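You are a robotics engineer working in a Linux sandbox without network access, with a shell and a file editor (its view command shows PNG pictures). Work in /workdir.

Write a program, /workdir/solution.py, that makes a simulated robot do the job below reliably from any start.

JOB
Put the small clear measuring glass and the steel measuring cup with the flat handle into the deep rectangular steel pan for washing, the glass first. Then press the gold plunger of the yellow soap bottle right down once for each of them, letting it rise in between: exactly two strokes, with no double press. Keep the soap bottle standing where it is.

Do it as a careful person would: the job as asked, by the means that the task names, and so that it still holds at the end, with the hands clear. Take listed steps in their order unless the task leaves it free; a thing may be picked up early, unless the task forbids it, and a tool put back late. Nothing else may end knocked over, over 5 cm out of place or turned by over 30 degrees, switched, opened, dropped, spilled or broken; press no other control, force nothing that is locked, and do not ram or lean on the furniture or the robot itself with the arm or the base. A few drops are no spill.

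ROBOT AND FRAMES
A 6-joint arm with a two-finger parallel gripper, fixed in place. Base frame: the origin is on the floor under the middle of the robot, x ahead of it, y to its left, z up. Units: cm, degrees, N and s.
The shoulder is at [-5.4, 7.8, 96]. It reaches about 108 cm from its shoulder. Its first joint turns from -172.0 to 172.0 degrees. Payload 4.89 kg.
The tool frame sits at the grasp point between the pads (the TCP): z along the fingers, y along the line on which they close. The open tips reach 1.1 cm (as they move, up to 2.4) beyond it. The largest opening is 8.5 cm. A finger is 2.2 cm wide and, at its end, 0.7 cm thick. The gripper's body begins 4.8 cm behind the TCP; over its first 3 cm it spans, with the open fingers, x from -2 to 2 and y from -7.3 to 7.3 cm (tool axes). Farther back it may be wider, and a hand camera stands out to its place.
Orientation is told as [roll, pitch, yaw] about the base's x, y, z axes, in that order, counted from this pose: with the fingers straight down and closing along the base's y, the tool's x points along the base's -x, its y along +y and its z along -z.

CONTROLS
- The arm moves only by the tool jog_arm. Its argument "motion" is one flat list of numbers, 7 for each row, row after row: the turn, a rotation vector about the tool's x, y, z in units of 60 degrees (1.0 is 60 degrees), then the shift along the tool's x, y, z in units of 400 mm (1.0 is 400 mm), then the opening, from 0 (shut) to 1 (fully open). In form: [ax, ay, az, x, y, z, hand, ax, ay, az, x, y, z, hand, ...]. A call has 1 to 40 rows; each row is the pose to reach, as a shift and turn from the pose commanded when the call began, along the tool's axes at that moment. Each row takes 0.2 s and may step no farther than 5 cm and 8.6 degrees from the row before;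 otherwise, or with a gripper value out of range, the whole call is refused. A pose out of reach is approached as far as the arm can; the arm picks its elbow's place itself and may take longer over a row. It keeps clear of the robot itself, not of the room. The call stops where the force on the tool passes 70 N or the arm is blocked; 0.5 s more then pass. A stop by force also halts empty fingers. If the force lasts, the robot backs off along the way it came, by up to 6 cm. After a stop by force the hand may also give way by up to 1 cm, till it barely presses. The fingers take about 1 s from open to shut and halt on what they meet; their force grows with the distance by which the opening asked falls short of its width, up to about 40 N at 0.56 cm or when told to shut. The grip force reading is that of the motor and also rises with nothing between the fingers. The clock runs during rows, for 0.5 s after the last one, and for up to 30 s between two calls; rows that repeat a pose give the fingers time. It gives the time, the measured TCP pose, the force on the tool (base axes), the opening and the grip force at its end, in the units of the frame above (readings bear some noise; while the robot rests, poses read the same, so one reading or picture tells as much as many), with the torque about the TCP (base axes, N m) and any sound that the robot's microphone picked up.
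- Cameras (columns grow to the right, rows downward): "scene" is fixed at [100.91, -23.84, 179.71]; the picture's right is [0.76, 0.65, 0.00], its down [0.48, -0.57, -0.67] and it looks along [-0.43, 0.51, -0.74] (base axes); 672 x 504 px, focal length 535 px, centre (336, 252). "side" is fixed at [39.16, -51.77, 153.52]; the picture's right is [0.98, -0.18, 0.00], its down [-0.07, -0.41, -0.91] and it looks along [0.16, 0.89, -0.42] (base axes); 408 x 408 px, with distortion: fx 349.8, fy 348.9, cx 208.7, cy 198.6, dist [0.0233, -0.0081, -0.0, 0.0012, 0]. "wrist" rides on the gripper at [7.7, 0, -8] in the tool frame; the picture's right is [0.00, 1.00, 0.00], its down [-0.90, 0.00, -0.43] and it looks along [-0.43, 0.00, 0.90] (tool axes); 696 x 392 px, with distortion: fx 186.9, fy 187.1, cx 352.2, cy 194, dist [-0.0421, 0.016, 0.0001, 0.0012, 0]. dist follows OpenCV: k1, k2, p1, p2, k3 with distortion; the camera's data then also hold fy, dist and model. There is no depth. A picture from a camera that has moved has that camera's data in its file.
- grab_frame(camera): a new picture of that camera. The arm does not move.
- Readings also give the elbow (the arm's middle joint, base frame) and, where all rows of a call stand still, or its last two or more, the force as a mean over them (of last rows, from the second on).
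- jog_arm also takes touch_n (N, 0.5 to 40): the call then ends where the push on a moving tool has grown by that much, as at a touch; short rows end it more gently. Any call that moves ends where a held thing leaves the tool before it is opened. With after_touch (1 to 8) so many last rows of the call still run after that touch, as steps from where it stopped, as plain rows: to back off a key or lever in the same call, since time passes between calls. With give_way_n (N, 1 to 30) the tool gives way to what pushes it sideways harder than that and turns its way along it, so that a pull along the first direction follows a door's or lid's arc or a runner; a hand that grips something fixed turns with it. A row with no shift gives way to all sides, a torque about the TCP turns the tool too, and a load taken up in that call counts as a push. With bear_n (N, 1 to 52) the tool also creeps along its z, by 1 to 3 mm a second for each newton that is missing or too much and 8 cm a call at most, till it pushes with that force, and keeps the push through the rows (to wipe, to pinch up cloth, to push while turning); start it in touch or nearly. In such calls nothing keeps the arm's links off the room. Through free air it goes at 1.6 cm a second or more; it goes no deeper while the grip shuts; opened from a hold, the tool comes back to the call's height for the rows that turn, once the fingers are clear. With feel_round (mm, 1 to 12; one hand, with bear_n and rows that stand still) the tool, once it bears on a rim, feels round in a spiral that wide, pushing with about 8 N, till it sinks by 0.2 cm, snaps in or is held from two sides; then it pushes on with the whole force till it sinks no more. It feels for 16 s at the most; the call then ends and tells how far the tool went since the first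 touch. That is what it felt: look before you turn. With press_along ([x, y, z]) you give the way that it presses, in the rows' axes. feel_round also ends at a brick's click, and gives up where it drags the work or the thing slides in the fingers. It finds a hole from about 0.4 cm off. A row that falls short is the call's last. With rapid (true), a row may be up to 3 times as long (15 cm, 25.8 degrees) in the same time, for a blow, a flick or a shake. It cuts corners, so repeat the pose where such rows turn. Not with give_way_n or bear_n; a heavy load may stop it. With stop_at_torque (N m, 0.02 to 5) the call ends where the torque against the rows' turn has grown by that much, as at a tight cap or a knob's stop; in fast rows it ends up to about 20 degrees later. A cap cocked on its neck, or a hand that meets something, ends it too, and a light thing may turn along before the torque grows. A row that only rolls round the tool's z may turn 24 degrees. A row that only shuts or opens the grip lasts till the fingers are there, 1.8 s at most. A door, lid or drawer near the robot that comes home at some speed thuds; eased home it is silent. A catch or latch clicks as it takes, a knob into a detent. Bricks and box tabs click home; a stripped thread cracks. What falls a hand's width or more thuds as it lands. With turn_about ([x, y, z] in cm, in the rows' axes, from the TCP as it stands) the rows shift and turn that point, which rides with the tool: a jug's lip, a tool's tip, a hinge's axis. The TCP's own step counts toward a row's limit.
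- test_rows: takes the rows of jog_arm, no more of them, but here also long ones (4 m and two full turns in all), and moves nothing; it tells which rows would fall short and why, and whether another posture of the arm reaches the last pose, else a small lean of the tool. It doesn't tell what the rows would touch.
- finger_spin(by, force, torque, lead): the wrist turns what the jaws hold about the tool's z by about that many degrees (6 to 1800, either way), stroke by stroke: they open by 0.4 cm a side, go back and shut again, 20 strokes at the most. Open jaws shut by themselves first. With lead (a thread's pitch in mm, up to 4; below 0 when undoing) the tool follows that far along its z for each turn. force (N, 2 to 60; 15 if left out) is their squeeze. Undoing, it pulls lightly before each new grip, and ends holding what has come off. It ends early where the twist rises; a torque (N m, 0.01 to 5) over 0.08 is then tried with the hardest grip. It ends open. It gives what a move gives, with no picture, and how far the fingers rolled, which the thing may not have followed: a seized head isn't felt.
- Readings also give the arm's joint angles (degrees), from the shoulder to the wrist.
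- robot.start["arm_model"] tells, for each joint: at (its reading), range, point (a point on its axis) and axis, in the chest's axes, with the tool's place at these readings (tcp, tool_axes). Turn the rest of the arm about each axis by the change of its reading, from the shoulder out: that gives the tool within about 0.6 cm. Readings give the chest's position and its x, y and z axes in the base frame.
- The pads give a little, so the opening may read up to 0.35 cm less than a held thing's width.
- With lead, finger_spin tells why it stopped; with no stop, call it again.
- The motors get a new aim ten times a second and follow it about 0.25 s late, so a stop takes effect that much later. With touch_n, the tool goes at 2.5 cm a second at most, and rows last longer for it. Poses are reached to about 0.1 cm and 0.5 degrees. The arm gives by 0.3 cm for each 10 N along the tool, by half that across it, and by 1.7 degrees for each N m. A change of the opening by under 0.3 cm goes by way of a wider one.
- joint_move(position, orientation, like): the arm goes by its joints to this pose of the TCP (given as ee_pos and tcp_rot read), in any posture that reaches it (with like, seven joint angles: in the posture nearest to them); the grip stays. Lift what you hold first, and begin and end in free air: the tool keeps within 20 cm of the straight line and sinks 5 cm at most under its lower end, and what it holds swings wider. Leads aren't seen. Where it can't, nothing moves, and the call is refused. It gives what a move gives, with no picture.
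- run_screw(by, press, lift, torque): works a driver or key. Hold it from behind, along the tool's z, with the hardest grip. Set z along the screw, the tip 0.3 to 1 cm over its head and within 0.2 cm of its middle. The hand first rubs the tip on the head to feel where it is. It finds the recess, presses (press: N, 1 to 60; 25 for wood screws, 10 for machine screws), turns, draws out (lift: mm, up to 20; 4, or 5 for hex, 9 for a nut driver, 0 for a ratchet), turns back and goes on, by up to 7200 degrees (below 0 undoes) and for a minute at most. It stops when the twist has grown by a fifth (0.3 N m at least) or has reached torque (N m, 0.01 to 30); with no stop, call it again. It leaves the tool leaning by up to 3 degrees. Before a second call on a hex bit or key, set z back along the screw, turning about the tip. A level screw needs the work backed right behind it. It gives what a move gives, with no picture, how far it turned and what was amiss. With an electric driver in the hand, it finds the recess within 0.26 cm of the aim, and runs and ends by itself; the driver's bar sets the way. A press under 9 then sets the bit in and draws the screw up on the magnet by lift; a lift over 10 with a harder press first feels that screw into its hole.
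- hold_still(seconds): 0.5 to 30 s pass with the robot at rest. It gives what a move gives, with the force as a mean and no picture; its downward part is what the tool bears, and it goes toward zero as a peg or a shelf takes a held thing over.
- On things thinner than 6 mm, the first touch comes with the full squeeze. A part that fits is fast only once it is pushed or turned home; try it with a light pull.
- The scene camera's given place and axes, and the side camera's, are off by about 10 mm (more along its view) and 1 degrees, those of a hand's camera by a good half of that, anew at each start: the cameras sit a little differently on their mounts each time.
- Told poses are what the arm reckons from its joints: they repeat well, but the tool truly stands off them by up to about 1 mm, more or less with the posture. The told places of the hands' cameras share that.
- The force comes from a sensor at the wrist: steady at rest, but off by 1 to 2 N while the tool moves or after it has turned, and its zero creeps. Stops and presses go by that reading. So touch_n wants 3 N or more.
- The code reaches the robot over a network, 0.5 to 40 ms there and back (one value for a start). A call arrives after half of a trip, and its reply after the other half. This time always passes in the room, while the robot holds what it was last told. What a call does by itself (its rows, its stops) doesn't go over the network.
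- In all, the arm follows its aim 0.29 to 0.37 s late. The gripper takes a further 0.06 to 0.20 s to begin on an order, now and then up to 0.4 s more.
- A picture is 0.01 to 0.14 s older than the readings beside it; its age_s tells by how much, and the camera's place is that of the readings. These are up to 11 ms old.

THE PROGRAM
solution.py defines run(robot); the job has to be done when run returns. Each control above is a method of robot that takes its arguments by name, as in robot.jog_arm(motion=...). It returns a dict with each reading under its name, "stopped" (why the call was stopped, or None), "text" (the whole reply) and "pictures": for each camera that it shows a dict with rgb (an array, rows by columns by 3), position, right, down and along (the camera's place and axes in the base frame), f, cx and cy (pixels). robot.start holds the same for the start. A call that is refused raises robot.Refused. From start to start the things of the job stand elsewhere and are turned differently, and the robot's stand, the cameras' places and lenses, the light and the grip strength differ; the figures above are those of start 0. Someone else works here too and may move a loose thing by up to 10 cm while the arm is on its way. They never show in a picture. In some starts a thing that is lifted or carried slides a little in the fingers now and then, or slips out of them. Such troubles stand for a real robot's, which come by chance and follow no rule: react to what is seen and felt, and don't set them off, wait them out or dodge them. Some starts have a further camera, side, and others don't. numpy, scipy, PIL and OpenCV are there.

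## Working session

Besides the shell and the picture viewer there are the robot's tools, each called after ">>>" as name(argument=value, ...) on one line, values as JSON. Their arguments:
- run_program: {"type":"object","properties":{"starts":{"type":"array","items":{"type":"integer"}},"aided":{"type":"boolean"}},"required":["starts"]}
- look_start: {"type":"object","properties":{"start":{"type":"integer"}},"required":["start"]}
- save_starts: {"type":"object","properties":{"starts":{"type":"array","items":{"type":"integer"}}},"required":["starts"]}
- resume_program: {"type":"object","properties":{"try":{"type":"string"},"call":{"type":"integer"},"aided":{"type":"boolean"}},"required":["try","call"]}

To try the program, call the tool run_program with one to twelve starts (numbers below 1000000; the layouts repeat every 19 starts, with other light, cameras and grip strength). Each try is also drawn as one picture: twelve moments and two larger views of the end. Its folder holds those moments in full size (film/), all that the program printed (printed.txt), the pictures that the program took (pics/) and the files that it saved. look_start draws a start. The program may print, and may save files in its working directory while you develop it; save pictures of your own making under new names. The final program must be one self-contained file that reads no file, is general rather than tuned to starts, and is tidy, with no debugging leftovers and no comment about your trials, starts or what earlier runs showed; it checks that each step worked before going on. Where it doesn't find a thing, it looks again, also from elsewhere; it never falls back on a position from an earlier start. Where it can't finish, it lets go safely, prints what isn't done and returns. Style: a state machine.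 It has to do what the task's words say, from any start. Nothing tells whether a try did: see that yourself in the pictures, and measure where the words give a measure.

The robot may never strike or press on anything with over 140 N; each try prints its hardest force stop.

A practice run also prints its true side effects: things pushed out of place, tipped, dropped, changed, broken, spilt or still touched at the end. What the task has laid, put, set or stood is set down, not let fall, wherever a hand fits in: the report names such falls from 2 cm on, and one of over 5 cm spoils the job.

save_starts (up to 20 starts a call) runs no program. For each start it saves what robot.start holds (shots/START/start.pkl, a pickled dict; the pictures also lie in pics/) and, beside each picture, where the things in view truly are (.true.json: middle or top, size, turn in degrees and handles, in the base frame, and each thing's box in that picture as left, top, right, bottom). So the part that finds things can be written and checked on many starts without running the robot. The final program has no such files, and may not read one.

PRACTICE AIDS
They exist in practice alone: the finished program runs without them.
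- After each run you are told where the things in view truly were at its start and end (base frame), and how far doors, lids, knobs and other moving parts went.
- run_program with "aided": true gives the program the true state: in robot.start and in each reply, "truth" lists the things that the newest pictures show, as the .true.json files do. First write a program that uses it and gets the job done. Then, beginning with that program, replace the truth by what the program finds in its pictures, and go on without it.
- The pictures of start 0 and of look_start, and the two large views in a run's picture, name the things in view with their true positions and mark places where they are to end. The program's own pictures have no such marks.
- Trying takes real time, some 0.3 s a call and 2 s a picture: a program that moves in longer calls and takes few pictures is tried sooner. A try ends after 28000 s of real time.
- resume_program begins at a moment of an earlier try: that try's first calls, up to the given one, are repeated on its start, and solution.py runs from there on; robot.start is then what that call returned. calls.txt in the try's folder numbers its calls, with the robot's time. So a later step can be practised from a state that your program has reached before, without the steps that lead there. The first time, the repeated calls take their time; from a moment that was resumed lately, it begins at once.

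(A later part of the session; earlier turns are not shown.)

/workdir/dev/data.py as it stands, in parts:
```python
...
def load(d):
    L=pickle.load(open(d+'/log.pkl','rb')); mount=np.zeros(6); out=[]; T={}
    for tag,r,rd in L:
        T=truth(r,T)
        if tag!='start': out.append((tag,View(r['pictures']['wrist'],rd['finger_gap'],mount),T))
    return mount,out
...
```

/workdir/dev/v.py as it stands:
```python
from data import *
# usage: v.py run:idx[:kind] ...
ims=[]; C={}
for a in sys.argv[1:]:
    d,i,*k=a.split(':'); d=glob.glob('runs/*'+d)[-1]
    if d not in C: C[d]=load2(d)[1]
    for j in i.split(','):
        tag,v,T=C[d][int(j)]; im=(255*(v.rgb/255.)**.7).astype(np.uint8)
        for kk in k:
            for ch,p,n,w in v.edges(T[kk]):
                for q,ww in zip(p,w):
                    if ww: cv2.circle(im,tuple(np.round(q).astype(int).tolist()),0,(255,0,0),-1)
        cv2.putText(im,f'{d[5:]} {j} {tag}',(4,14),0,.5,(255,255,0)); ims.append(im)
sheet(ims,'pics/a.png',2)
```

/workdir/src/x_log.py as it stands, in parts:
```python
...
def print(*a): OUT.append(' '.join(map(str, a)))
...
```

>>> run_program(starts=[15,1,2,4], aided=true)

```text
start 15: the program ran to its end; ended at 656 s after 229 calls; force stops 0; side effects: measuring cup was dropped, not set down; measuring cup was let fall 7 cm into its place; picture: runs/010_start15/film.png
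truly, at the start (base frame, cm): measuring glass middle [80.0, 26.6, 98.2], turned -4.0 degrees; steel pan middle [53.0, 55.9, 99.0], turned -45.0 degrees; measuring cup middle [83.3, 43.5, 96.6], turned 142.0 degrees; soap pump middle [63.9, 52.4, 110.8], slid to -0.0 (shut 0.0, open 1.2)
truly, at the end (base frame, cm): measuring glass middle [51.4, 62.0, 96.8], turned -4.0 degrees; steel pan middle [53.0, 55.9, 99.0], turned -45.0 degrees; measuring cup middle [87.0, 44.6, 96.6], turned 128.0 degrees; soap pump middle [63.9, 52.4, 110.8], slid to -0.0 (shut 0.0, open 1.2); soap bottle middle [64.7, 52.7, 101.3], turned -45.0 degrees; front right hob knob middle [103.1, 35.0, 95.6], turned to 0.0 degrees (shut 0.0, open 240.0); butter dish middle [102.2, 55.7, 96.8], turned -45.0 degrees; front left hob knob middle [108.8, 40.5, 95.6], turned to 0.0 degrees (shut 0.0, open 240.0)
truly, parts that move: soap pump slides from 0 (shut) to 12 (open) mm: -0 at the start, -0 to -0 on the way, -0 at the end; kitchen scale tare button slides from 0 (shut) to 2 (open) mm: -0 at the start, -0 to -0 on the way, -0 at the end; front right hob knob turns from 0 (shut) to 240 (open) degrees: 0 at the start, 0 to 0 on the way, 0 at the end; front left hob knob turns from 0 (shut) to 240 (open) degrees: 0 at the start, 0 to 0 on the way, 0 at the end; rear left hob knob turns from 0 (shut) to 240 (open) degrees: 0 at the start, 0 to 0 on the way, 0 at the end; utensil drawer slides from 0 (shut) to 340 (open) mm: 0 at the start, 0 to 0 on the way, 0 at the end; rear right hob knob turns from 0 (shut) to 240 (open) degrees: 0 at the start, 0 to 0 on the way, 0 at the end
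sab glass tilt; sab cup tilt; su fi ap gr ca re fi ap gr ca lo fi ne fi ap gr re fi ap gr re fi ap gr re fi ap gr ca re fi ap gr re fi ap gr re fi ap gr re fi ap gr re fi ap gr re fi ap gr re fi ap gr re fi ap gr re fi ap gr gi wi re | Setback in grip: the cup is not where it was Setback in grip: the cup is not where it was Setback in grip: the cup is not where it was Not done: the cup is not in the pan; 0 of the 2 so

start 1: the program ran to its end; ended at 853 s after 282 calls; force stops 0; side effects: measuring glass broken; measuring glass was dropped, not set down; measuring glass was let fall 6101 cm into its place; picture: runs/010_start1/film.png
truly, at the start (base frame, cm): measuring glass middle [59.0, 21.9, 98.2], turned -150.0 degrees; steel pan middle [55.6, 55.6, 99.0], turned -45.0 degrees; measuring cup middle [72.5, 27.9, 96.6], turned -45.0 degrees; soap pump middle [66.5, 52.1, 110.8], slid to -0.0 (shut 0.0, open 1.2)
truly, at the end (base frame, cm): measuring glass middle [1397.3, -66.5, -6004.1], turned 48.0 degrees; steel pan middle [55.6, 55.6, 99.0], turned -45.0 degrees; measuring cup middle [72.5, 27.9, 96.6], turned -45.0 degrees; soap pump middle [66.5, 52.1, 110.8], slid to -0.0 (shut 0.0, open 1.2); ramekin middle [47.1, 85.3, 96.3], turned -45.0 degrees; kitchen scale tare button middle [26.8, 88.3, 95.9], slid to -0.0 (shut 0.0, open 0.2); kitchen scale middle [29.0, 98.3, 94.9], turned -45.0 degrees; pinch bowl middle [70.5, 82.5, 96.8], turned -45.0 degrees; soap bottle middle [67.2, 52.4, 101.3], turned -45.0 degrees; serving spoon middle [62.1, 102.3, 95.0], turned -152.0 degrees; utensil drawer middle [23.0, 75.4, 78.3], slid to 0.0 (shut 0.0, open 34.0)
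truly, parts that move: soap pump slides from 0 (shut) to 12 (open) mm: -0 at the start, -0 to -0 on the way, -0 at the end; front right hob knob turns from 0 (shut) to 240 (open) degrees: 0 at the start, 0 to 0 on the way, 0 at the end; front left hob knob turns from 0 (shut) to 240 (open) degrees: 0 at the start, 0 to 0 on the way, 0 at the end; kitchen scale tare button slides from 0 (shut) to 2 (open) mm: -0 at the start, -0 to -0 on the way, -0 at the end; utensil drawer slides from 0 (shut) to 340 (open) mm: 0 at the start, 0 to 0 on the way, 0 at the end
sab glass tilt; su fi ap fi ap gr ca re fi su fi ap re fi ap re fi ap fi su fi su fi su fi su fi su fi su gi wi re | Setback in carry: the glass has slipped out Setback in approach: there is no clear way to take Setback in approach: the glass is not where it was Not done: the glass is not in the pan; the cup is

start 2: the program ran to its end; ended at 309 s after 131 calls; force stops 0; side effects: none; picture: runs/010_start2/film.png
truly, at the start (base frame, cm): measuring glass middle [89.5, 4.1, 98.2], turned -65.0 degrees; steel pan middle [48.3, 53.5, 99.0], turned -45.0 degrees; measuring cup middle [72.1, 26.1, 96.6], turned -76.0 degrees; soap pump middle [59.2, 50.1, 110.8], slid to -0.0 (shut 0.0, open 1.2)
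truly, at the end (base frame, cm): measuring glass middle [46.3, 59.8, 96.8], turned -150.0 degrees; steel pan middle [48.3, 53.5, 99.0], turned -45.0 degrees; measuring cup middle [48.9, 52.6, 97.0], turned 51.0 degrees; soap pump middle [59.2, 50.1, 110.8], slid to -0.0 (shut 0.0, open 1.2); soap bottle middle [59.9, 50.4, 101.3], turned -45.0 degrees; pinch bowl middle [70.5, 82.5, 96.8], turned -45.0 degrees; butter dish middle [95.1, 55.7, 96.8], turned -45.0 degrees
truly, parts that move: soap pump slides from 0 (shut) to 12 (open) mm: -0 at the start, -0 to 12 on the way, -0 at the end; front right hob knob turns from 0 (shut) to 240 (open) degrees: 0 at the start, 0 to 0 on the way, 0 at the end; front left hob knob turns from 0 (shut) to 240 (open) degrees: 0 at the start, 0 to 0 on the way, 0 at the end; kitchen scale tare button slides from 0 (shut) to 2 (open) mm: -0 at the start, -0 to -0 on the way, -0 at the end; rear left hob knob turns from 0 (shut) to 240 (open) degrees: 0 at the start, 0 to 0 on the way, 0 at the end
sab glass tilt; sab cup tilt; su fi ap gr ca re fi ap gr ca lo fi ne fi ap gr ca re fi ap gr re fi ap gr ca lo fi ne ai pr pr wi re | Setback in carry: the glass has slipped out Setback in carry: the cup has slipped out Setback in grip: the cup is not where it was Done.

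start 4: the program ran to its end; ended at 1080 s after 357 calls; force stops 0; side effects: measuring cup was dropped, not set down; measuring cup was let fall 13 cm into its place; picture: runs/010_start4/film.png
truly, at the start (base frame, cm): measuring glass middle [94.5, 9.9, 98.2], turned -96.0 degrees; steel pan middle [59.2, 42.6, 99.0], turned -45.0 degrees; measuring cup middle [80.6, 24.4, 96.6], turned 45.0 degrees; soap pump middle [70.1, 39.1, 110.8], slid to -0.0 (shut 0.0, open 1.2)
truly, at the end (base frame, cm): measuring glass middle [57.0, 48.6, 96.7], turned -19.0 degrees; steel pan middle [59.2, 42.6, 99.0], turned -45.0 degrees; measuring cup middle [84.7, 31.5, 96.9], turned 13.0 degrees; soap pump middle [70.1, 39.1, 110.8], slid to -0.0 (shut 0.0, open 1.2)
truly, parts that move: soap pump slides from 0 (shut) to 12 (open) mm: -0 at the start, -0 to -0 on the way, -0 at the end; front right hob knob turns from 0 (shut) to 240 (open) degrees: 0 at the start, 0 to 0 on the way, 0 at the end; front left hob knob turns from 0 (shut) to 240 (open) degrees: 0 at the start, 0 to 0 on the way, 0 at the end; rear left hob knob turns from 0 (shut) to 240 (open) degrees: 0 at the start, 0 to 0 on the way, 0 at the end; kitchen scale tare button slides from 0 (shut) to 2 (open) mm: -0 at the start, -0 to -0 on the way, -0 at the end; utensil drawer slides from 0 (shut) to 340 (open) mm: 0 at the start, 0 to 0 on the way, 0 at the end
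sab glass tilt; sab cup tilt; su fi ap fi ap gr ca lo re fi ap gr ca lo fi ne fi ap gr ca re fi su fi ap gr re fi su fi ap gr re fi ap fi ap gr re fi ap re fi ap fi ap fi ap gr re fi su fi ap re fi ap gr re fi ap fi ap gr re fi ap re re re gi re | Setback in recover: the hand fell short of its aim Setback in recover: the hand fell short of its aim Setback in give_up: the hand fell short of its aim Not done: the cup is not in the pan; 0 of the 2 so
```

```bash
cd /workdir && sed -n '/^next_step/,$p' runs/010_start15/out.txt | grep -vE "scored|pan " | head -24 | cut -c1-150; echo; sed -n '/^SABO/,$p' runs/010_start1/out.txt | grep -vE "scored|pan " | head -42 | cut -c1-150
```

```text
next_step 130.8 [ 51.   62.2 115.4 220.4   0.2] gap 8.53 pic 18
find 130.8 [ 51.   62.2 115.4 220.4   0.2] gap 8.53 pic 18
   search 2 cup upright [86.59 40.66] y141 s0.54 err 0.21 |
approach 141.8 [ 79.8  43.  113.6 159.8 -23.9] gap 8.53 pic 20
   support 1 cup 0.78
   support 1 cup 0.78
grip 156.0 [ 85.2  40.7 103.1 360.9  16. ] gap 8.53 pic 21
   support 1 cup None
Setback in grip: the cup is not where it was
recover 159.9 [ 87.3  40.6  96.4 360.9  15.9] gap 8.53 pic 22
find 163.8 [ 85.3  40.6 103.1 360.9  15.9] gap 8.53 pic 22
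   search 2 cup upright [86.68 41.02] y143 s0.64 err 0.20 |
approach 177.5 [ 80.1  43.1 113.6 159.6 -24.2] gap 8.53 pic 24
   support 1 cup 0.74
   support 1 cup 0.74
grip 192.0 [ 85.4  40.9 103.1 363.1  16.2] gap 8.53 pic 25
   support 1 cup None
Setback in grip: the cup is not where it was
recover 196.0 [ 87.2  40.9  96.4 363.   15.6] gap 8.53 pic 26
find 199.9 [ 85.3  40.8 103.1 363.   15.8] gap 8.53 pic 26
   search 2 cup upright [86.59 41.  ] y143 s0.58 err 0.22 |
   search 2 cup lying l [94.45 41.25] y317 s0.39 err 7.73 |
   search 2 cup lying r [96.38 36.29] y132 s0.39 err 10.66 |
   search 2 cup upside  [86.72 40.41] y136 s0.33 err 0.41 |

SABOTAGE glass tilt
carry 86.3 [ 62.7  16.1 104.3 209.9  45. ] gap 0.0 pic 14
Setback in carry: the glass has slipped out
recover 86.3 [ 62.7  16.1 104.3 209.9  45. ] gap 0.0 pic 14
find 91.6 [ 66.5  18.5 109.2 210.   45.1] gap 8.53 pic 14
      truth glass [62.8 16.2 94. ] -> [ 1397.3   -66.5 -6008.9] d 6247.6 yaw 48.0 tilt 170
   search 2 glass upright [68.66 27.92] y-0 s0.20 err 1331.99 |
   search 2 glass lying [59.93 17.73] y226 s0.20 err 1340.02 |
   search 1 glass upright [68.66 27.74] y1 s0.28 err 1331.98 |
   search 1 glass lying [52.81  7.48] y86 s0.33 err 1346.52 |
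survey 101.2 [ 62.8  16.1 115.  280.   -0.1] gap 8.53 pic 16
   search 5 bottle upright [67.11 52.17] y-1 s0.83 err 0.24 |
   search 5 glass upright [24.55 90.66] y-1 s0.18 err 1381.72 | glass upright [51.36 77.77] y0 s0.18 err 1353.65 | glass upright [26.   88.19] y-2 s0.
   search 5 glass lying [23.37 90.22] y306 s0.39 err 1382.84 | glass lying [25.32 88.95] y319 s0.32 err 1380.75 | glass lying [21.4  92.05] y310 s0.30
   search 5 cup upright [69.43 30.8 ] y314 s0.57 err 0.18 | cup upright [47.1  85.09] y51 s0.40 err 58.54 |
find 123.1 [ 37.5  64.7 124.1 244.  -12.1] gap 8.53 pic 21
   search 2 glass upright [24.01 90.1 ] y0 s0.17 err 1382.19 |
   search 2 glass lying [25.71 88.7 ] y320 s0.32 err 1380.35 |
   search 1 glass upright [24.15 89.94] y-0 s0.35 err 1382.03 |
   search 1 glass lying [25.59 88.84] y321 s0.35 err 1380.48 |
   search 2 glass upright [27.35 95.97] y0 s0.11 err 1379.55 |
   search 2 glass lying [25.56 88.82] y320 s0.29 err 1380.50 |
   search 1 glass upright [39.14 89.99] y0 s0.29 err 1367.15 |
   search 1 glass lying [28.37 89.49] y215 s0.29 err 1377.78 |
   search 2 glass upright [25.81 88.43] y1 s0.23 err 1380.21 |
   search 2 glass lying [52.95 96.23] y223 s0.39 err 1354.16 |
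approach 168.6 [ 39.1  83.2 113.5 270.1 -24.4] gap 8.53 pic 27
   support 2 cup None
Setback in approach: there is no clear way to take the glass
recover 168.6 [ 39.1  83.2 113.5 270.1 -24.4] gap 8.53 pic 27
find 174.1 [ 39.1  80.3 119.9 270.1 -24.1] gap 8.53 pic 27
   search 2 glass upright [46.54 86.42] y0 s0.34 err 1359.39 |
   search 2 glass lying [47.34 84.52] y165 s0.32 err 1358.38 |
approach 199.0 [ 51.1  85.5 111.   79.6  40. ] gap 8.53 pic 29
   support 2 cup None
   support 1 glass 0.19
   search 1 glass upright [47.33 86.31] y-0 s0.37 err 1358.59 |
   support 1 glass 0.19
Setback in approach: the glass is not where it was
recover 202.8 [ 45.8  84.4 106.3  70.3  24.2] gap 8.53 pic 30
find 207.0 [ 44.8  81.8 112.7  70.3  24.1] gap 8.53 pic 30
   search 2 glass upright [52.03 79.5 ] y-0 s0.14 err 1353.17 |
```

```bash
cd /workdir && sed -n '/^SABOTAGE cup/,$p' runs/010_start4/out.txt | grep -vE "scored|pan |bottle" | head -48 | cut -c1-150; tail -22 runs/010_start4/out.txt | cut -c1-150
```

```text
SABOTAGE cup tilt
carry 189.3 [ 77.2  21.1 105.3  44.8  70.2] gap 0.0 pic 26
Setback in carry: the cup has slipped out
recover 189.3 [ 77.2  21.1 105.3  44.8  70.2] gap 0.0 pic 26
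find 194.8 [ 72.5  16.5 107.7  44.8  70.2] gap 8.52 pic 26
      truth cup [77.52 21.32 94.  ] -> [80.46 30.52 90.6 ] d 10.2 yaw 13.0 tilt 80
   search 2 cup upright [80.47 31.99] y301 s0.34 err 1.47 |
   search 2 cup lying l [74.52 33.76] y133 s0.39 err 6.76 |
   search 2 cup lying r [75.9  35.15] y142 s0.39 err 6.49 |
   search 2 cup upside  [81.55 32.09] y314 s0.29 err 1.91 |
   search 1 cup upright [80.82 32.04] y204 s0.39 err 1.56 |
   search 1 cup lying l [75.04 34.35] y11 s0.54 err 6.63 |
   search 1 cup lying r [79.35 32.73] y180 s0.46 err 2.47 |
   search 1 cup upside  [78.92 34.65] y200 s0.28 err 4.40 |
   search 2 cup upright [80.71 30.92] y313 s0.36 err 0.47 |
   search 2 cup lying l [87.58 41.01] y137 s0.38 err 12.68 |
   search 2 cup lying r [87.57 41.02] y140 s0.40 err 12.67 |
   search 2 cup upside  [82.27 33.22] y284 s0.30 err 3.25 |
   search 1 cup upright [79.72 30.95] y22 s0.35 err 0.86 |
   search 1 cup lying l [70.03 41.47] y42 s0.53 err 15.12 |
   search 1 cup lying r [65.51 46.45] y46 s0.64 err 21.84 |
   search 1 cup upside  [71.58 39.53] y203 s0.53 err 12.65 |
   search 2 cup upright [62.79 47.17] y106 s0.26 err 24.28 |
   search 2 cup lying l [63.39 48.85] y45 s0.47 err 25.04 |
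   search 2 cup lying r [63.46 48.78] y46 s0.47 err 24.95 |
   search 2 cup upside  [57.32 54.13] y337 s0.34 err 33.06 |
   search 1 cup upright [56.1  48.88] y195 s0.34 err 30.50 |
   search 1 cup lying l [65.99 44.44] y38 s0.41 err 20.08 |
   search 1 cup lying r [59.   51.88] y46 s0.42 err 30.28 |
   search 1 cup upside  [57.36 53.45] y337 s0.32 err 32.55 |
survey 235.9 [ 65.6  46.4 115.4 229.9   0. ] gap 8.52 pic 32
   search 5 cup upright [50.84 72.21] y323 s0.33 err 51.14 | cup upright [79.42 31.02] y311 s0.30 err 1.16 | cup upright [61.36 57.56] y291 s0.26 err 
   search 5 cup lying l [ 24.2  103.35] y13 s0.46 err 92.03 | cup lying l [42.99 50.61] y315 s0.39 err 42.52 | cup lying l [71.15 31.38] y136 s0.36 er
   search 5 cup lying r [65.81  2.3 ] y44 s0.47 err 31.80 | cup lying r [48.   45.13] y134 s0.44 err 35.60 | cup lying r [65.28 25.43] y136 s0.39 err 
   search 5 cup upside  [99.11 32.68] y272 s0.31 err 18.77 | cup upside  [93.57 38.12] y71 s0.27 err 15.15 | cup upside  [103.65  18.75] y284 s0.27 er
find 256.9 [ 72.3 -28.1 124.  157.2 -12.2] gap 8.52 pic 37
   search 2 cup upright [52.86 -3.12] y169 s0.24 err 43.52 |
   search 2 cup lying l [75.39 -8.65] y45 s0.59 err 39.49 |
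   search 2 cup lying r [75.42 -8.92] y52 s0.60 err 39.77 |
   search 2 cup upside  [51.92 -3.35] y165 s0.26 err 44.29 |
approach 295.8 [ 65.8   2.3 115.  270.2   0.2] gap 8.52 pic 39
   support 1 cup 0.29
   search 1 cup lying r [ 83.5  -18.08] y46 s0.44 err 48.69 |
   support 1 cup 0.29
grip 302.6 [ 76.3  -7.8 103.4 232.1  15.9] gap 8.52 pic 40
   support 1 cup None
Setback in grip: the cup is not where it was
recover 307.0 [ 75.   -9.3  96.6 232.2  16. ] gap 8.52 pic 41
   search 2 cup upside  [29.3 37.3] y338 s0.24 err 51.61 |
   search 1 cup upright [28.   27.72] y202 s0.38 err 52.54 |
   search 1 cup lying l [33.66 34.52] y46 s0.64 err 46.97 |
   search 1 cup lying r [32.36 35.86] y46 s0.63 err 48.39 |
   search 1 cup upside  [25.72 26.82] y254 s0.39 err 54.87 |
   support 2 pan 0.78
   search 2 cup upright [27.12 20.71] y185 s0.26 err 54.23 |
   search 2 cup lying l [22.19 43.82] y39 s0.61 err 59.77 |
   search 2 cup lying r [22.47 44.08] y46 s0.57 err 59.56 |
   search 2 cup upside  [31.75 28.66] y250 s0.21 err 48.74 |
approach 1054.2 [ 33.7  34.5 115.  179.7  -0.1] gap 8.52 pic 144
Setback in approach: the hand fell short of its aim
recover 1067.1 [ 21.5  41.4 115.  376.8  21.2] gap 8.52 pic 144
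Setback in recover: the hand fell short of its aim
recover 1070.4 [ 21.5  41.4 115.  376.8  21.2] gap 8.52 pic 144
Setback in recover: the hand fell short of its aim
recover 1073.7 [ 21.5  41.4 115.  376.8  21.2] gap 8.52 pic 144
Setback in recover: the hand fell short of its aim
give_up 1077.0 [ 21.5  41.4 115.  376.8  21.2] gap 8.52 pic 144
Setback in give_up: the hand fell short of its aim
report 1080.2 [ 21.5  41.4 115.  376.8  21.2] gap 8.52 pic 144
Not done: the cup is not in the pan; 0 of the 2 soap strokes are made
```

```bash
cd /workdir && python3 dev/v.py 010_start4:26,27,28,29 010_start15:21:cup 010_start15:9 && python3 - <<'EOF'
import pickle
for d,i in (('runs/010_start4/log2.pkl',28),):
    print([t for t in pickle.load(open(d,'rb'))[i][1]['truth'] if 'cup' in t['name']])
for d in ('runs/005_start21','runs/005_start25'):
    L=pickle.load(open(d+'/log.pkl','rb'))
    print([(i,x[0]) for i,x in enumerate(L) if any('cup' in t['name'] and t['tilt']>30 for t in x[1]['truth'])][:6],[t for x in L for t in x[1]['truth'] if 'cup' in t['name'] and t['tilt']>30][1])
EOF
```

```text
[{'name': 'measuring cup', 'centre': [84.7, 31.5, 96.9], 'size': [16.5, 7.8, 5.2], 'yaw': 13.0, 'tilt': 80, 'foot_top_z': [90.6, 103.1], 'handles': [[88.9, 34.9, 96.0]]}]
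[(24, 'cup7'), (25, 'lost'), (26, 'lost'), (27, 'cup1'), (28, 'cup2'), (29, 'cup3')] {'name': 'measuring cup', 'centre': [63.3, 21.4, 96.7], 'size': [16.5, 7.8, 5.2], 'yaw': -66.0, 'tilt': 85, 'foot_top_z': [90.6, 102.8], 'handles': [[63.1, 16.1, 95.6]]}
[(33, 'cup7'), (34, 'lost'), (35, 'lost'), (36, 'cup1'), (37, 'cup2'), (38, 'cup3')] {'name': 'measuring cup', 'centre': [72.5, 29.3, 96.7], 'size': [16.5, 7.8, 5.2], 'yaw': 92.0, 'tilt': 85, 'foot_top_z': [90.6, 102.8], 'handles': [[74.8, 34.1, 95.6]]}
```

View /workdir/pics/a.png

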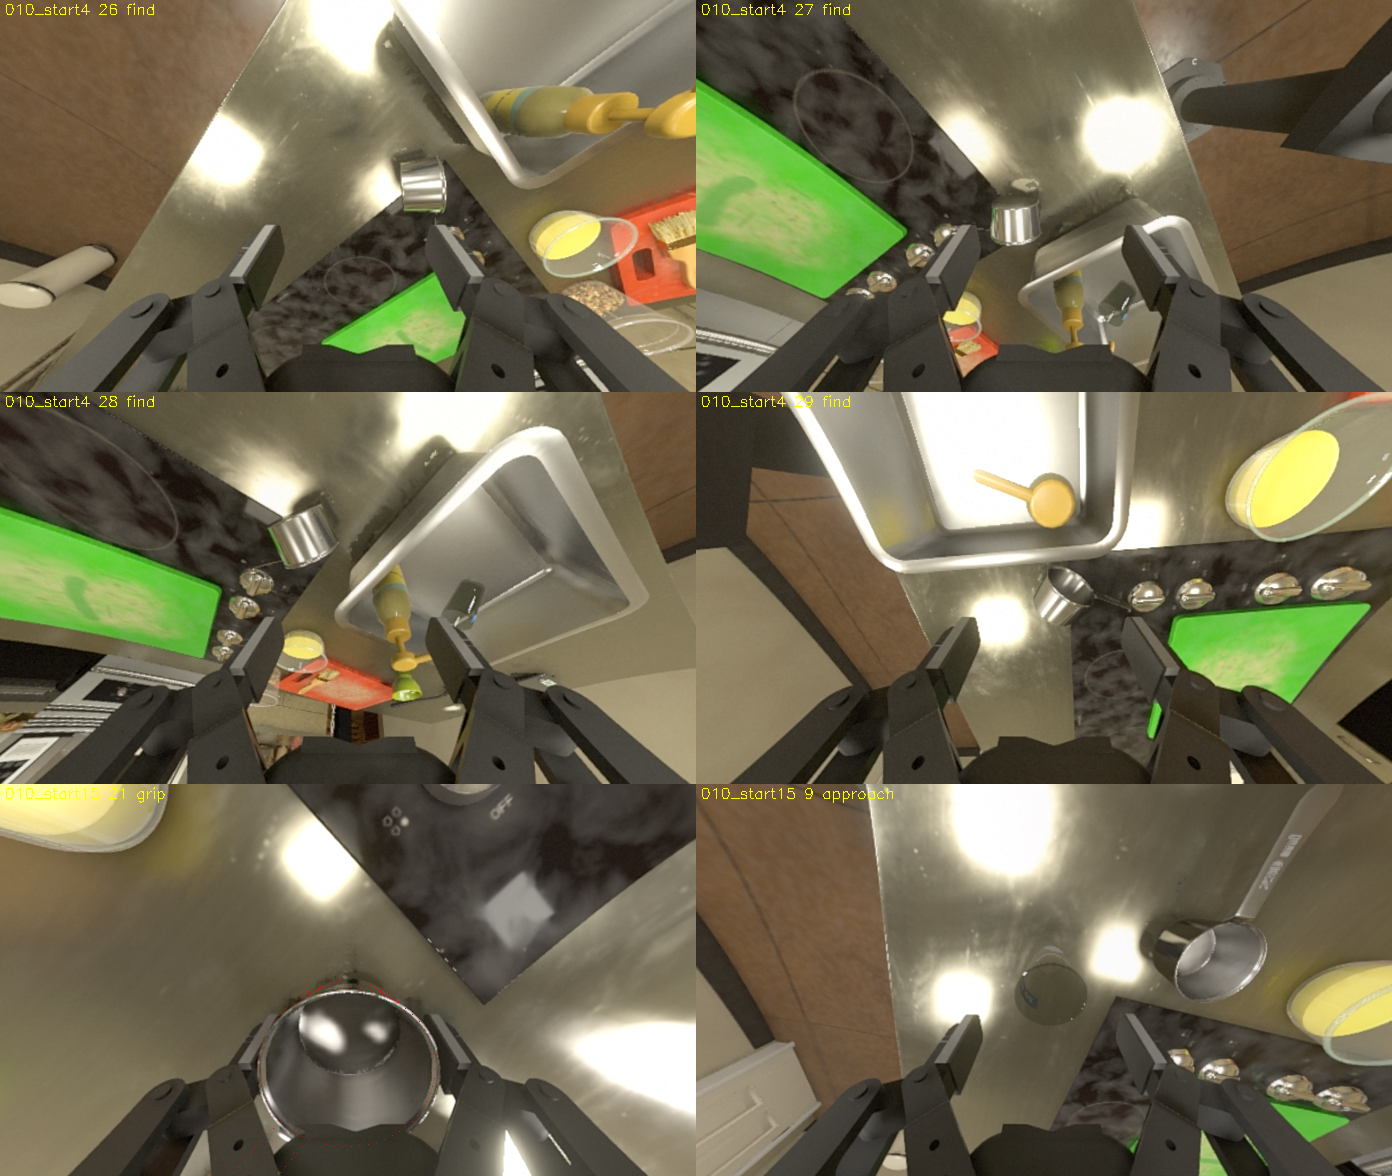

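```bash
cd /workdir && ls && wc -l src/* && cat dev/mk.sh && cat src/a_head.py src/b_arm.py
```

```text
dev
pics
runs
shots
solution.py
src
start0
  154 src/a_head.py
  144 src/b_arm.py
  231 src/c_plan.py
  105 src/d_outline.py
  248 src/e_sight.py
  311 src/f_job.py
   95 src/x_aided.py
   60 src/x_log.py
   25 src/y_sab.py
 1373 total
cd /workdir; cat src/a_head.py src/b_arm.py src/c_plan.py src/d_outline.py src/e_sight.py src/f_job.py > dev/vis.py
if [ "$1" = dev ]; then cat dev/vis.py src/x_log.py > solution.py; fi
if [ "$1" = final ]; then cp dev/vis.py solution.py; fi
python3 -c "import sys; sys.path.insert(0,'dev'); import vis"
"""Put the measuring glass, then the measuring cup, into the steel pan and pump the soap twice.

Lengths are in cm, angles in degrees, forces in N, places in the base frame.
A hand pose is [x, y, z, heading, lean]: the fingers close along a level line, the wrist
camera sits on the side named by the heading, and the fingers lean toward that side.
"""
from copy import copy
from dataclasses import dataclass, replace

import cv2
import numpy as np
from scipy.spatial.transform import Rotation

# Shapes of the work, with heights counted from each thing's foot.
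COUNTER = 94.0
PAN_HALF, PAN_CORNER, PAN_HEIGHT, PAN_FLOOR = np.array([16.25, 13.25]), 3.3, 10.0, 0.4
PAN_FLANGE, PAN_FOOT_INSET = 1.4, 2.4
GLASS_FOOT, GLASS_RIM, GLASS_HEIGHT = 1.8, 2.85, 8.3
CUP_FOOT, CUP_RIM, CUP_HEIGHT = 3.4, 3.95, 5.2
HANDLE_END, HANDLE_HALF = 12.6, 1.05
WIDTH = {"glass": 2 * GLASS_RIM, "cup": 2 * CUP_RIM}
BOTTLE_RADIUS, NOZZLE_REACH = 2.5, 5.0
PLUNGER_RADIUS, PLUNGER_HEIGHT, STROKE = 1.22, 17.1, 1.2

# The hand.
FULL_GAP, SHUT_TIP = 8.5, 2.4
CAMERA_PLACE = np.array([7.7, 0.0, -7.92])
CAMERA_AXES = np.array([[0.0, 1.0, 0.0], [-0.903, 0.0, -0.43], [-0.43, 0.0, 0.903]])
FINGERS_DOWN = np.diag([-1.0, 1.0, -1.0])
UP = np.array([0.0, 0.0, 1.0])
TRAVEL_HEIGHT = COUNTER + 26.0
SPOT_STEP = 1.2


class Trouble(Exception):
    """A step cannot be carried out as planned."""


@dataclass(frozen=True)
class Thing:
    """A thing's place: the spot it covers, its turn, and the way it rests there.

    With arrays for at and yaw it stands for many guesses at once.
    """
    kind: str
    at: np.ndarray
    yaw: float = 0.0
    rest: str = "upright"
    score: float = 0.0

    def frame(self):
        """Axes (as columns) and origin of the thing's own frame, which sits in its foot."""
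        turn, origin = RESTS[self.kind][self.rest]
        yaw = spin(self.yaw)
        return yaw @ turn, self.at + yaw @ origin

    def to_base(self, points):
        axes, origin = self.frame()
        return points @ axes.T + origin

    def to_own(self, points):
        axes, origin = self.frame()
        return (points - origin) @ axes


def on_side(foot, rim, height, roll):
    """Own frame of a tapered vessel that lies with its mouth toward x, rolled about its axis."""
    taper = np.arctan2(rim - foot, height)
    turn = Rotation.from_euler("zy", [np.radians(roll), np.pi / 2 - taper]).as_matrix()
    return turn, np.array([-height / 2, 0.0, foot])


UPRIGHT = (np.eye(3), np.zeros(3))
RESTS = {
    "pads": {"upright": UPRIGHT},
    "pan": {"upright": UPRIGHT},
    "bottle": {"upright": UPRIGHT},
    "glass": {"upright": UPRIGHT, "lying": on_side(GLASS_FOOT, GLASS_RIM, GLASS_HEIGHT, 0)},
    "cup": {"upright": UPRIGHT,
            "lying left": on_side(CUP_FOOT, CUP_RIM, CUP_HEIGHT, 76),
            "lying right": on_side(CUP_FOOT, CUP_RIM, CUP_HEIGHT, -76),
            "upside down": (np.diag([1.0, -1.0, -1.0]), CUP_HEIGHT * UP)},
}


def level(angle):
    """Level unit vectors at these angles."""
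    angle = np.radians(angle)
    return np.stack([np.cos(angle), np.sin(angle), np.zeros_like(angle)], -1)


def spin(angle):
    """Rotation matrices about the vertical."""
    ahead = level(np.asarray(angle, float))
    return np.stack([ahead, np.cross(UP, ahead), np.broadcast_to(UP, ahead.shape)], -1)


def bearing(vector):
    return np.degrees(np.arctan2(vector[..., 1], vector[..., 0]))


def wrap(angle):
    return (angle + 180.0) % 360.0 - 180.0


def length(vector):
    return np.sqrt(np.einsum("...i,...i", vector, vector))


def grid(*axes):
    """All combinations of the values given, one to a row."""
    return np.stack(np.meshgrid(*axes, indexing="ij"), -1).reshape(-1, len(axes)).astype(float)


def carried(thing, start, end, turn):
    """The thing, moved along with a point that goes from start to end and turns about the vertical."""
    return replace(thing, at=end + spin(turn) @ (thing.at - start), yaw=thing.yaw + turn)


def hand_axes(pose):
    """The tool's axes, as matrix columns, for one or many hand poses."""
    ahead = level(pose[..., 3])
    lean = np.radians(pose[..., 4:5])
    x = np.cos(lean) * ahead + np.sin(lean) * UP
    z = np.sin(lean) * ahead - np.cos(lean) * UP
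    return np.stack([x, np.cross(z, x), z], -1)


def finger_tip(gap):
    """How far the finger tips reach beyond the grasp point."""
    return SHUT_TIP - 1.3 * (gap / FULL_GAP) ** 2


def shifted(pose, shift):
    moved = np.array(pose, float)
    moved[..., :3] += shift
    return moved


def backed(pose, distance):
    """The pose drawn back along the fingers."""
    return shifted(pose, -distance * hand_axes(pose)[..., 2])


def line(start, end):
    """Poses along a straight move, close enough together to be rows of a jog."""
    change = np.abs(end - start)
    steps = max(length(change[:3]) / 2.5, (change[3] + change[4]) / 5.0, 1.0)
    return np.linspace(start, end, int(np.ceil(steps)) + 1)


def polyline(*corners):
    legs = [line(a, b)[1:] for a, b in zip(corners, corners[1:]) if length(b - a) > 0.01]
    return np.vstack([corners[0]] + legs)


class Reach:
    """The arm's geometry in its elbow-up posture, taken from the robot's own model."""
    LEAST_ELBOW_BEND, MOST_ROLL, KEEP_OUT = 18.0, 168.0, 42.0

    def __init__(self, start):
        model = start["arm_model"]
        base, shoulder, _, elbow, wrist, knuckle, flange = np.array(model["point"])
        across, along = np.array(model["axis"][1]), np.array(model["axis"][6])
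        upper, fore = (length(np.cross(link, across)) for link in (elbow - shoulder, wrist - elbow))
        self.pivot = np.array(start["chest position"]) + base
        self.offset = (model["tcp"] - base) @ across
        self.knuckle = length(np.cross(flange - knuckle, along))
        self.hand = (model["tcp"] - knuckle) @ along
        bend = np.cos(np.radians(self.LEAST_ELBOW_BEND))
        self.span = np.sqrt(upper ** 2 + fore ** 2 + 2 * upper * fore * bend)

    def solve(self, poses):
        """First joint's angle, last joint's angle, and both ends of the wrist's cross link."""
        axes = hand_axes(poses)
        centre = poses[..., :3] - self.hand * axes[..., 2] - self.pivot
        sine = self.offset / np.maximum(length(centre[..., :2]), self.offset)
        swing = bearing(centre) - np.degrees(np.arcsin(sine))
        across = level(swing + 90.0)
        ahead = np.cross(axes[..., 2], across)
        ahead /= length(ahead)[..., None]
        roll = np.arctan2(np.sum(axes[..., 0] * across, -1), -np.sum(axes[..., 0] * ahead, -1))
        inner = self.pivot + centre - self.knuckle * ahead
        return swing, np.degrees(roll), inner, inner - self.offset * across

    def slack(self, poses):
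        """How much farther the arm could stretch."""
        return self.span - length(self.solve(poses)[3] - self.pivot)

    def allows(self, poses):
        return ((self.slack(poses) > 0) & (np.abs(self.solve(poses)[1]) < self.MOST_ROLL)
                & (length(poses[..., :2]) > self.KEEP_OUT))

    def unwound(self, poses):
        """The poses with headings between which the last joint turns without passing its stop."""
        poses = np.array(poses, float)
        swing = self.solve(poses)[0]
        poses[..., 3] = swing + (poses[..., 3] - swing) % 360.0
        return poses

    def within(self, poses):
        """The poses, moved toward the robot or away from it as far as it takes to reach them."""
        outward = level(bearing(poses[..., :3] - self.pivot))
        for _ in range(6):
            push = np.maximum(self.KEEP_OUT - length(poses[..., :2]), 0)
            pull = np.maximum(0.05 - self.slack(poses), 0)
            poses = shifted(poses, (push - pull)[..., None] * outward)
        return poses


class Arm:
    """Moves the hand along paths of hand poses and keeps the newest readings."""
    ROW_SHIFT, ROW_TURN, MOST_ROWS, MOST_POSES = 4.5, 8.0, 40, 30

    def __init__(self, robot):
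        self.robot = robot
        self.reading = robot.start
        self.reach = Reach(robot.start)
        self.opening = FULL_GAP

    @property
    def position(self):
        return np.array(self.reading["ee_pos"], float)

    @property
    def axes(self):
        turn = Rotation.from_euler("xyz", self.reading["tcp_rot"], degrees=True)
        return turn.as_matrix() @ FINGERS_DOWN

    @property
    def pose(self):
        heading = bearing(self.axes[:, 1]) + 90.0
        lean = np.degrees(np.arcsin(self.axes[2, 0]))
        return self.reach.unwound(np.r_[self.position, heading, lean])

    @property
    def gap(self):
        return self.reading["finger_gap"]

    def _jog(self, rows, **options):
        rows = self._in_steps(rows)[:self.MOST_ROWS] / np.repeat([60.0, 40.0], 3)
        rows = np.c_[rows, np.full(len(rows), self.opening / FULL_GAP)]
        self.reading = self.robot.jog_arm(motion=rows.ravel().tolist(), **options)
        return self.reading["stopped"]

    def _rows(self, path):
        """The turns and shifts that lead from the present pose to each pose of the path."""
        turns = Rotation.from_matrix(self.axes.T @ hand_axes(path))
        return np.c_[turns.as_rotvec(degrees=True), (path[:, :3] - self.position) @ self.axes]

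    def follow(self, path, **options):
        """Run along the path and settle. Gives the reason if the arm stopped early, else None."""
        for rest in (path, path[-1:]):
            while len(rest):
                rows = self._rows(rest)
                count = min(self.MOST_POSES, np.argmax(np.r_[length(rows[:, :3]), 180.0] > 150.0))
                rows, rest = rows[:count], rest[count:]
                stopped = self._jog(rows if len(rest) else np.vstack([rows, rows[-1], rows[-1]]), **options)
                if stopped:
                    return stopped
            turn, shift = length(self._rows(path[-1:]).reshape(2, 3))
            if shift < 0.5 and turn < 2.0:
                return None
            if shift > 3.0 or turn > 8.0:
                break
        raise Trouble("the hand fell short of its aim")

    def push_down(self, distance, rows=1, **options):
        """Move the hand's aim down by the distance, whether or not the hand can follow."""
        shifts = np.linspace(0.0, distance, rows + 1)[1:, None] * (-UP @ self.axes)
        return self._jog(np.c_[np.zeros((rows, 3)), shifts], **options)

    def _in_steps(self, rows):
        """The rows, with more put in wherever a step would be too long."""
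        steps, last = [], np.zeros(6)
        for row in rows:
            change = row - last
            parts = max(length(change[:3]) / self.ROW_TURN, length(change[3:]) / self.ROW_SHIFT)
            steps.extend(np.linspace(last, row, int(parts) + 2)[1:])
            last = row
        return np.array(steps)

    def move(self, pose, **options):
        """Go straight to the pose, as nearly as the arm's reach allows."""
        path = line(self.pose, self.reach.unwound(pose))[1:]
        return self.follow(self.reach.within(path), **options)

    def set_fingers(self, opening, rows=1):
        """Open or shut the fingers, spread over so many rows."""
        openings = np.linspace(self.gap, opening, rows + 1)[1:].clip(0, FULL_GAP) / FULL_GAP
        motion = np.c_[np.zeros((rows + 2, 6)), np.r_[openings, openings[-1], openings[-1]]]
        self.opening = opening
        self.reading = self.robot.jog_arm(motion=motion.ravel().tolist())

    def rest(self, seconds=0.5):
        """Stand still, and give the mean upward force on the tool."""
        self.reading = self.robot.hold_still(seconds=seconds)
        return self.reading["ft_force"][2]
```

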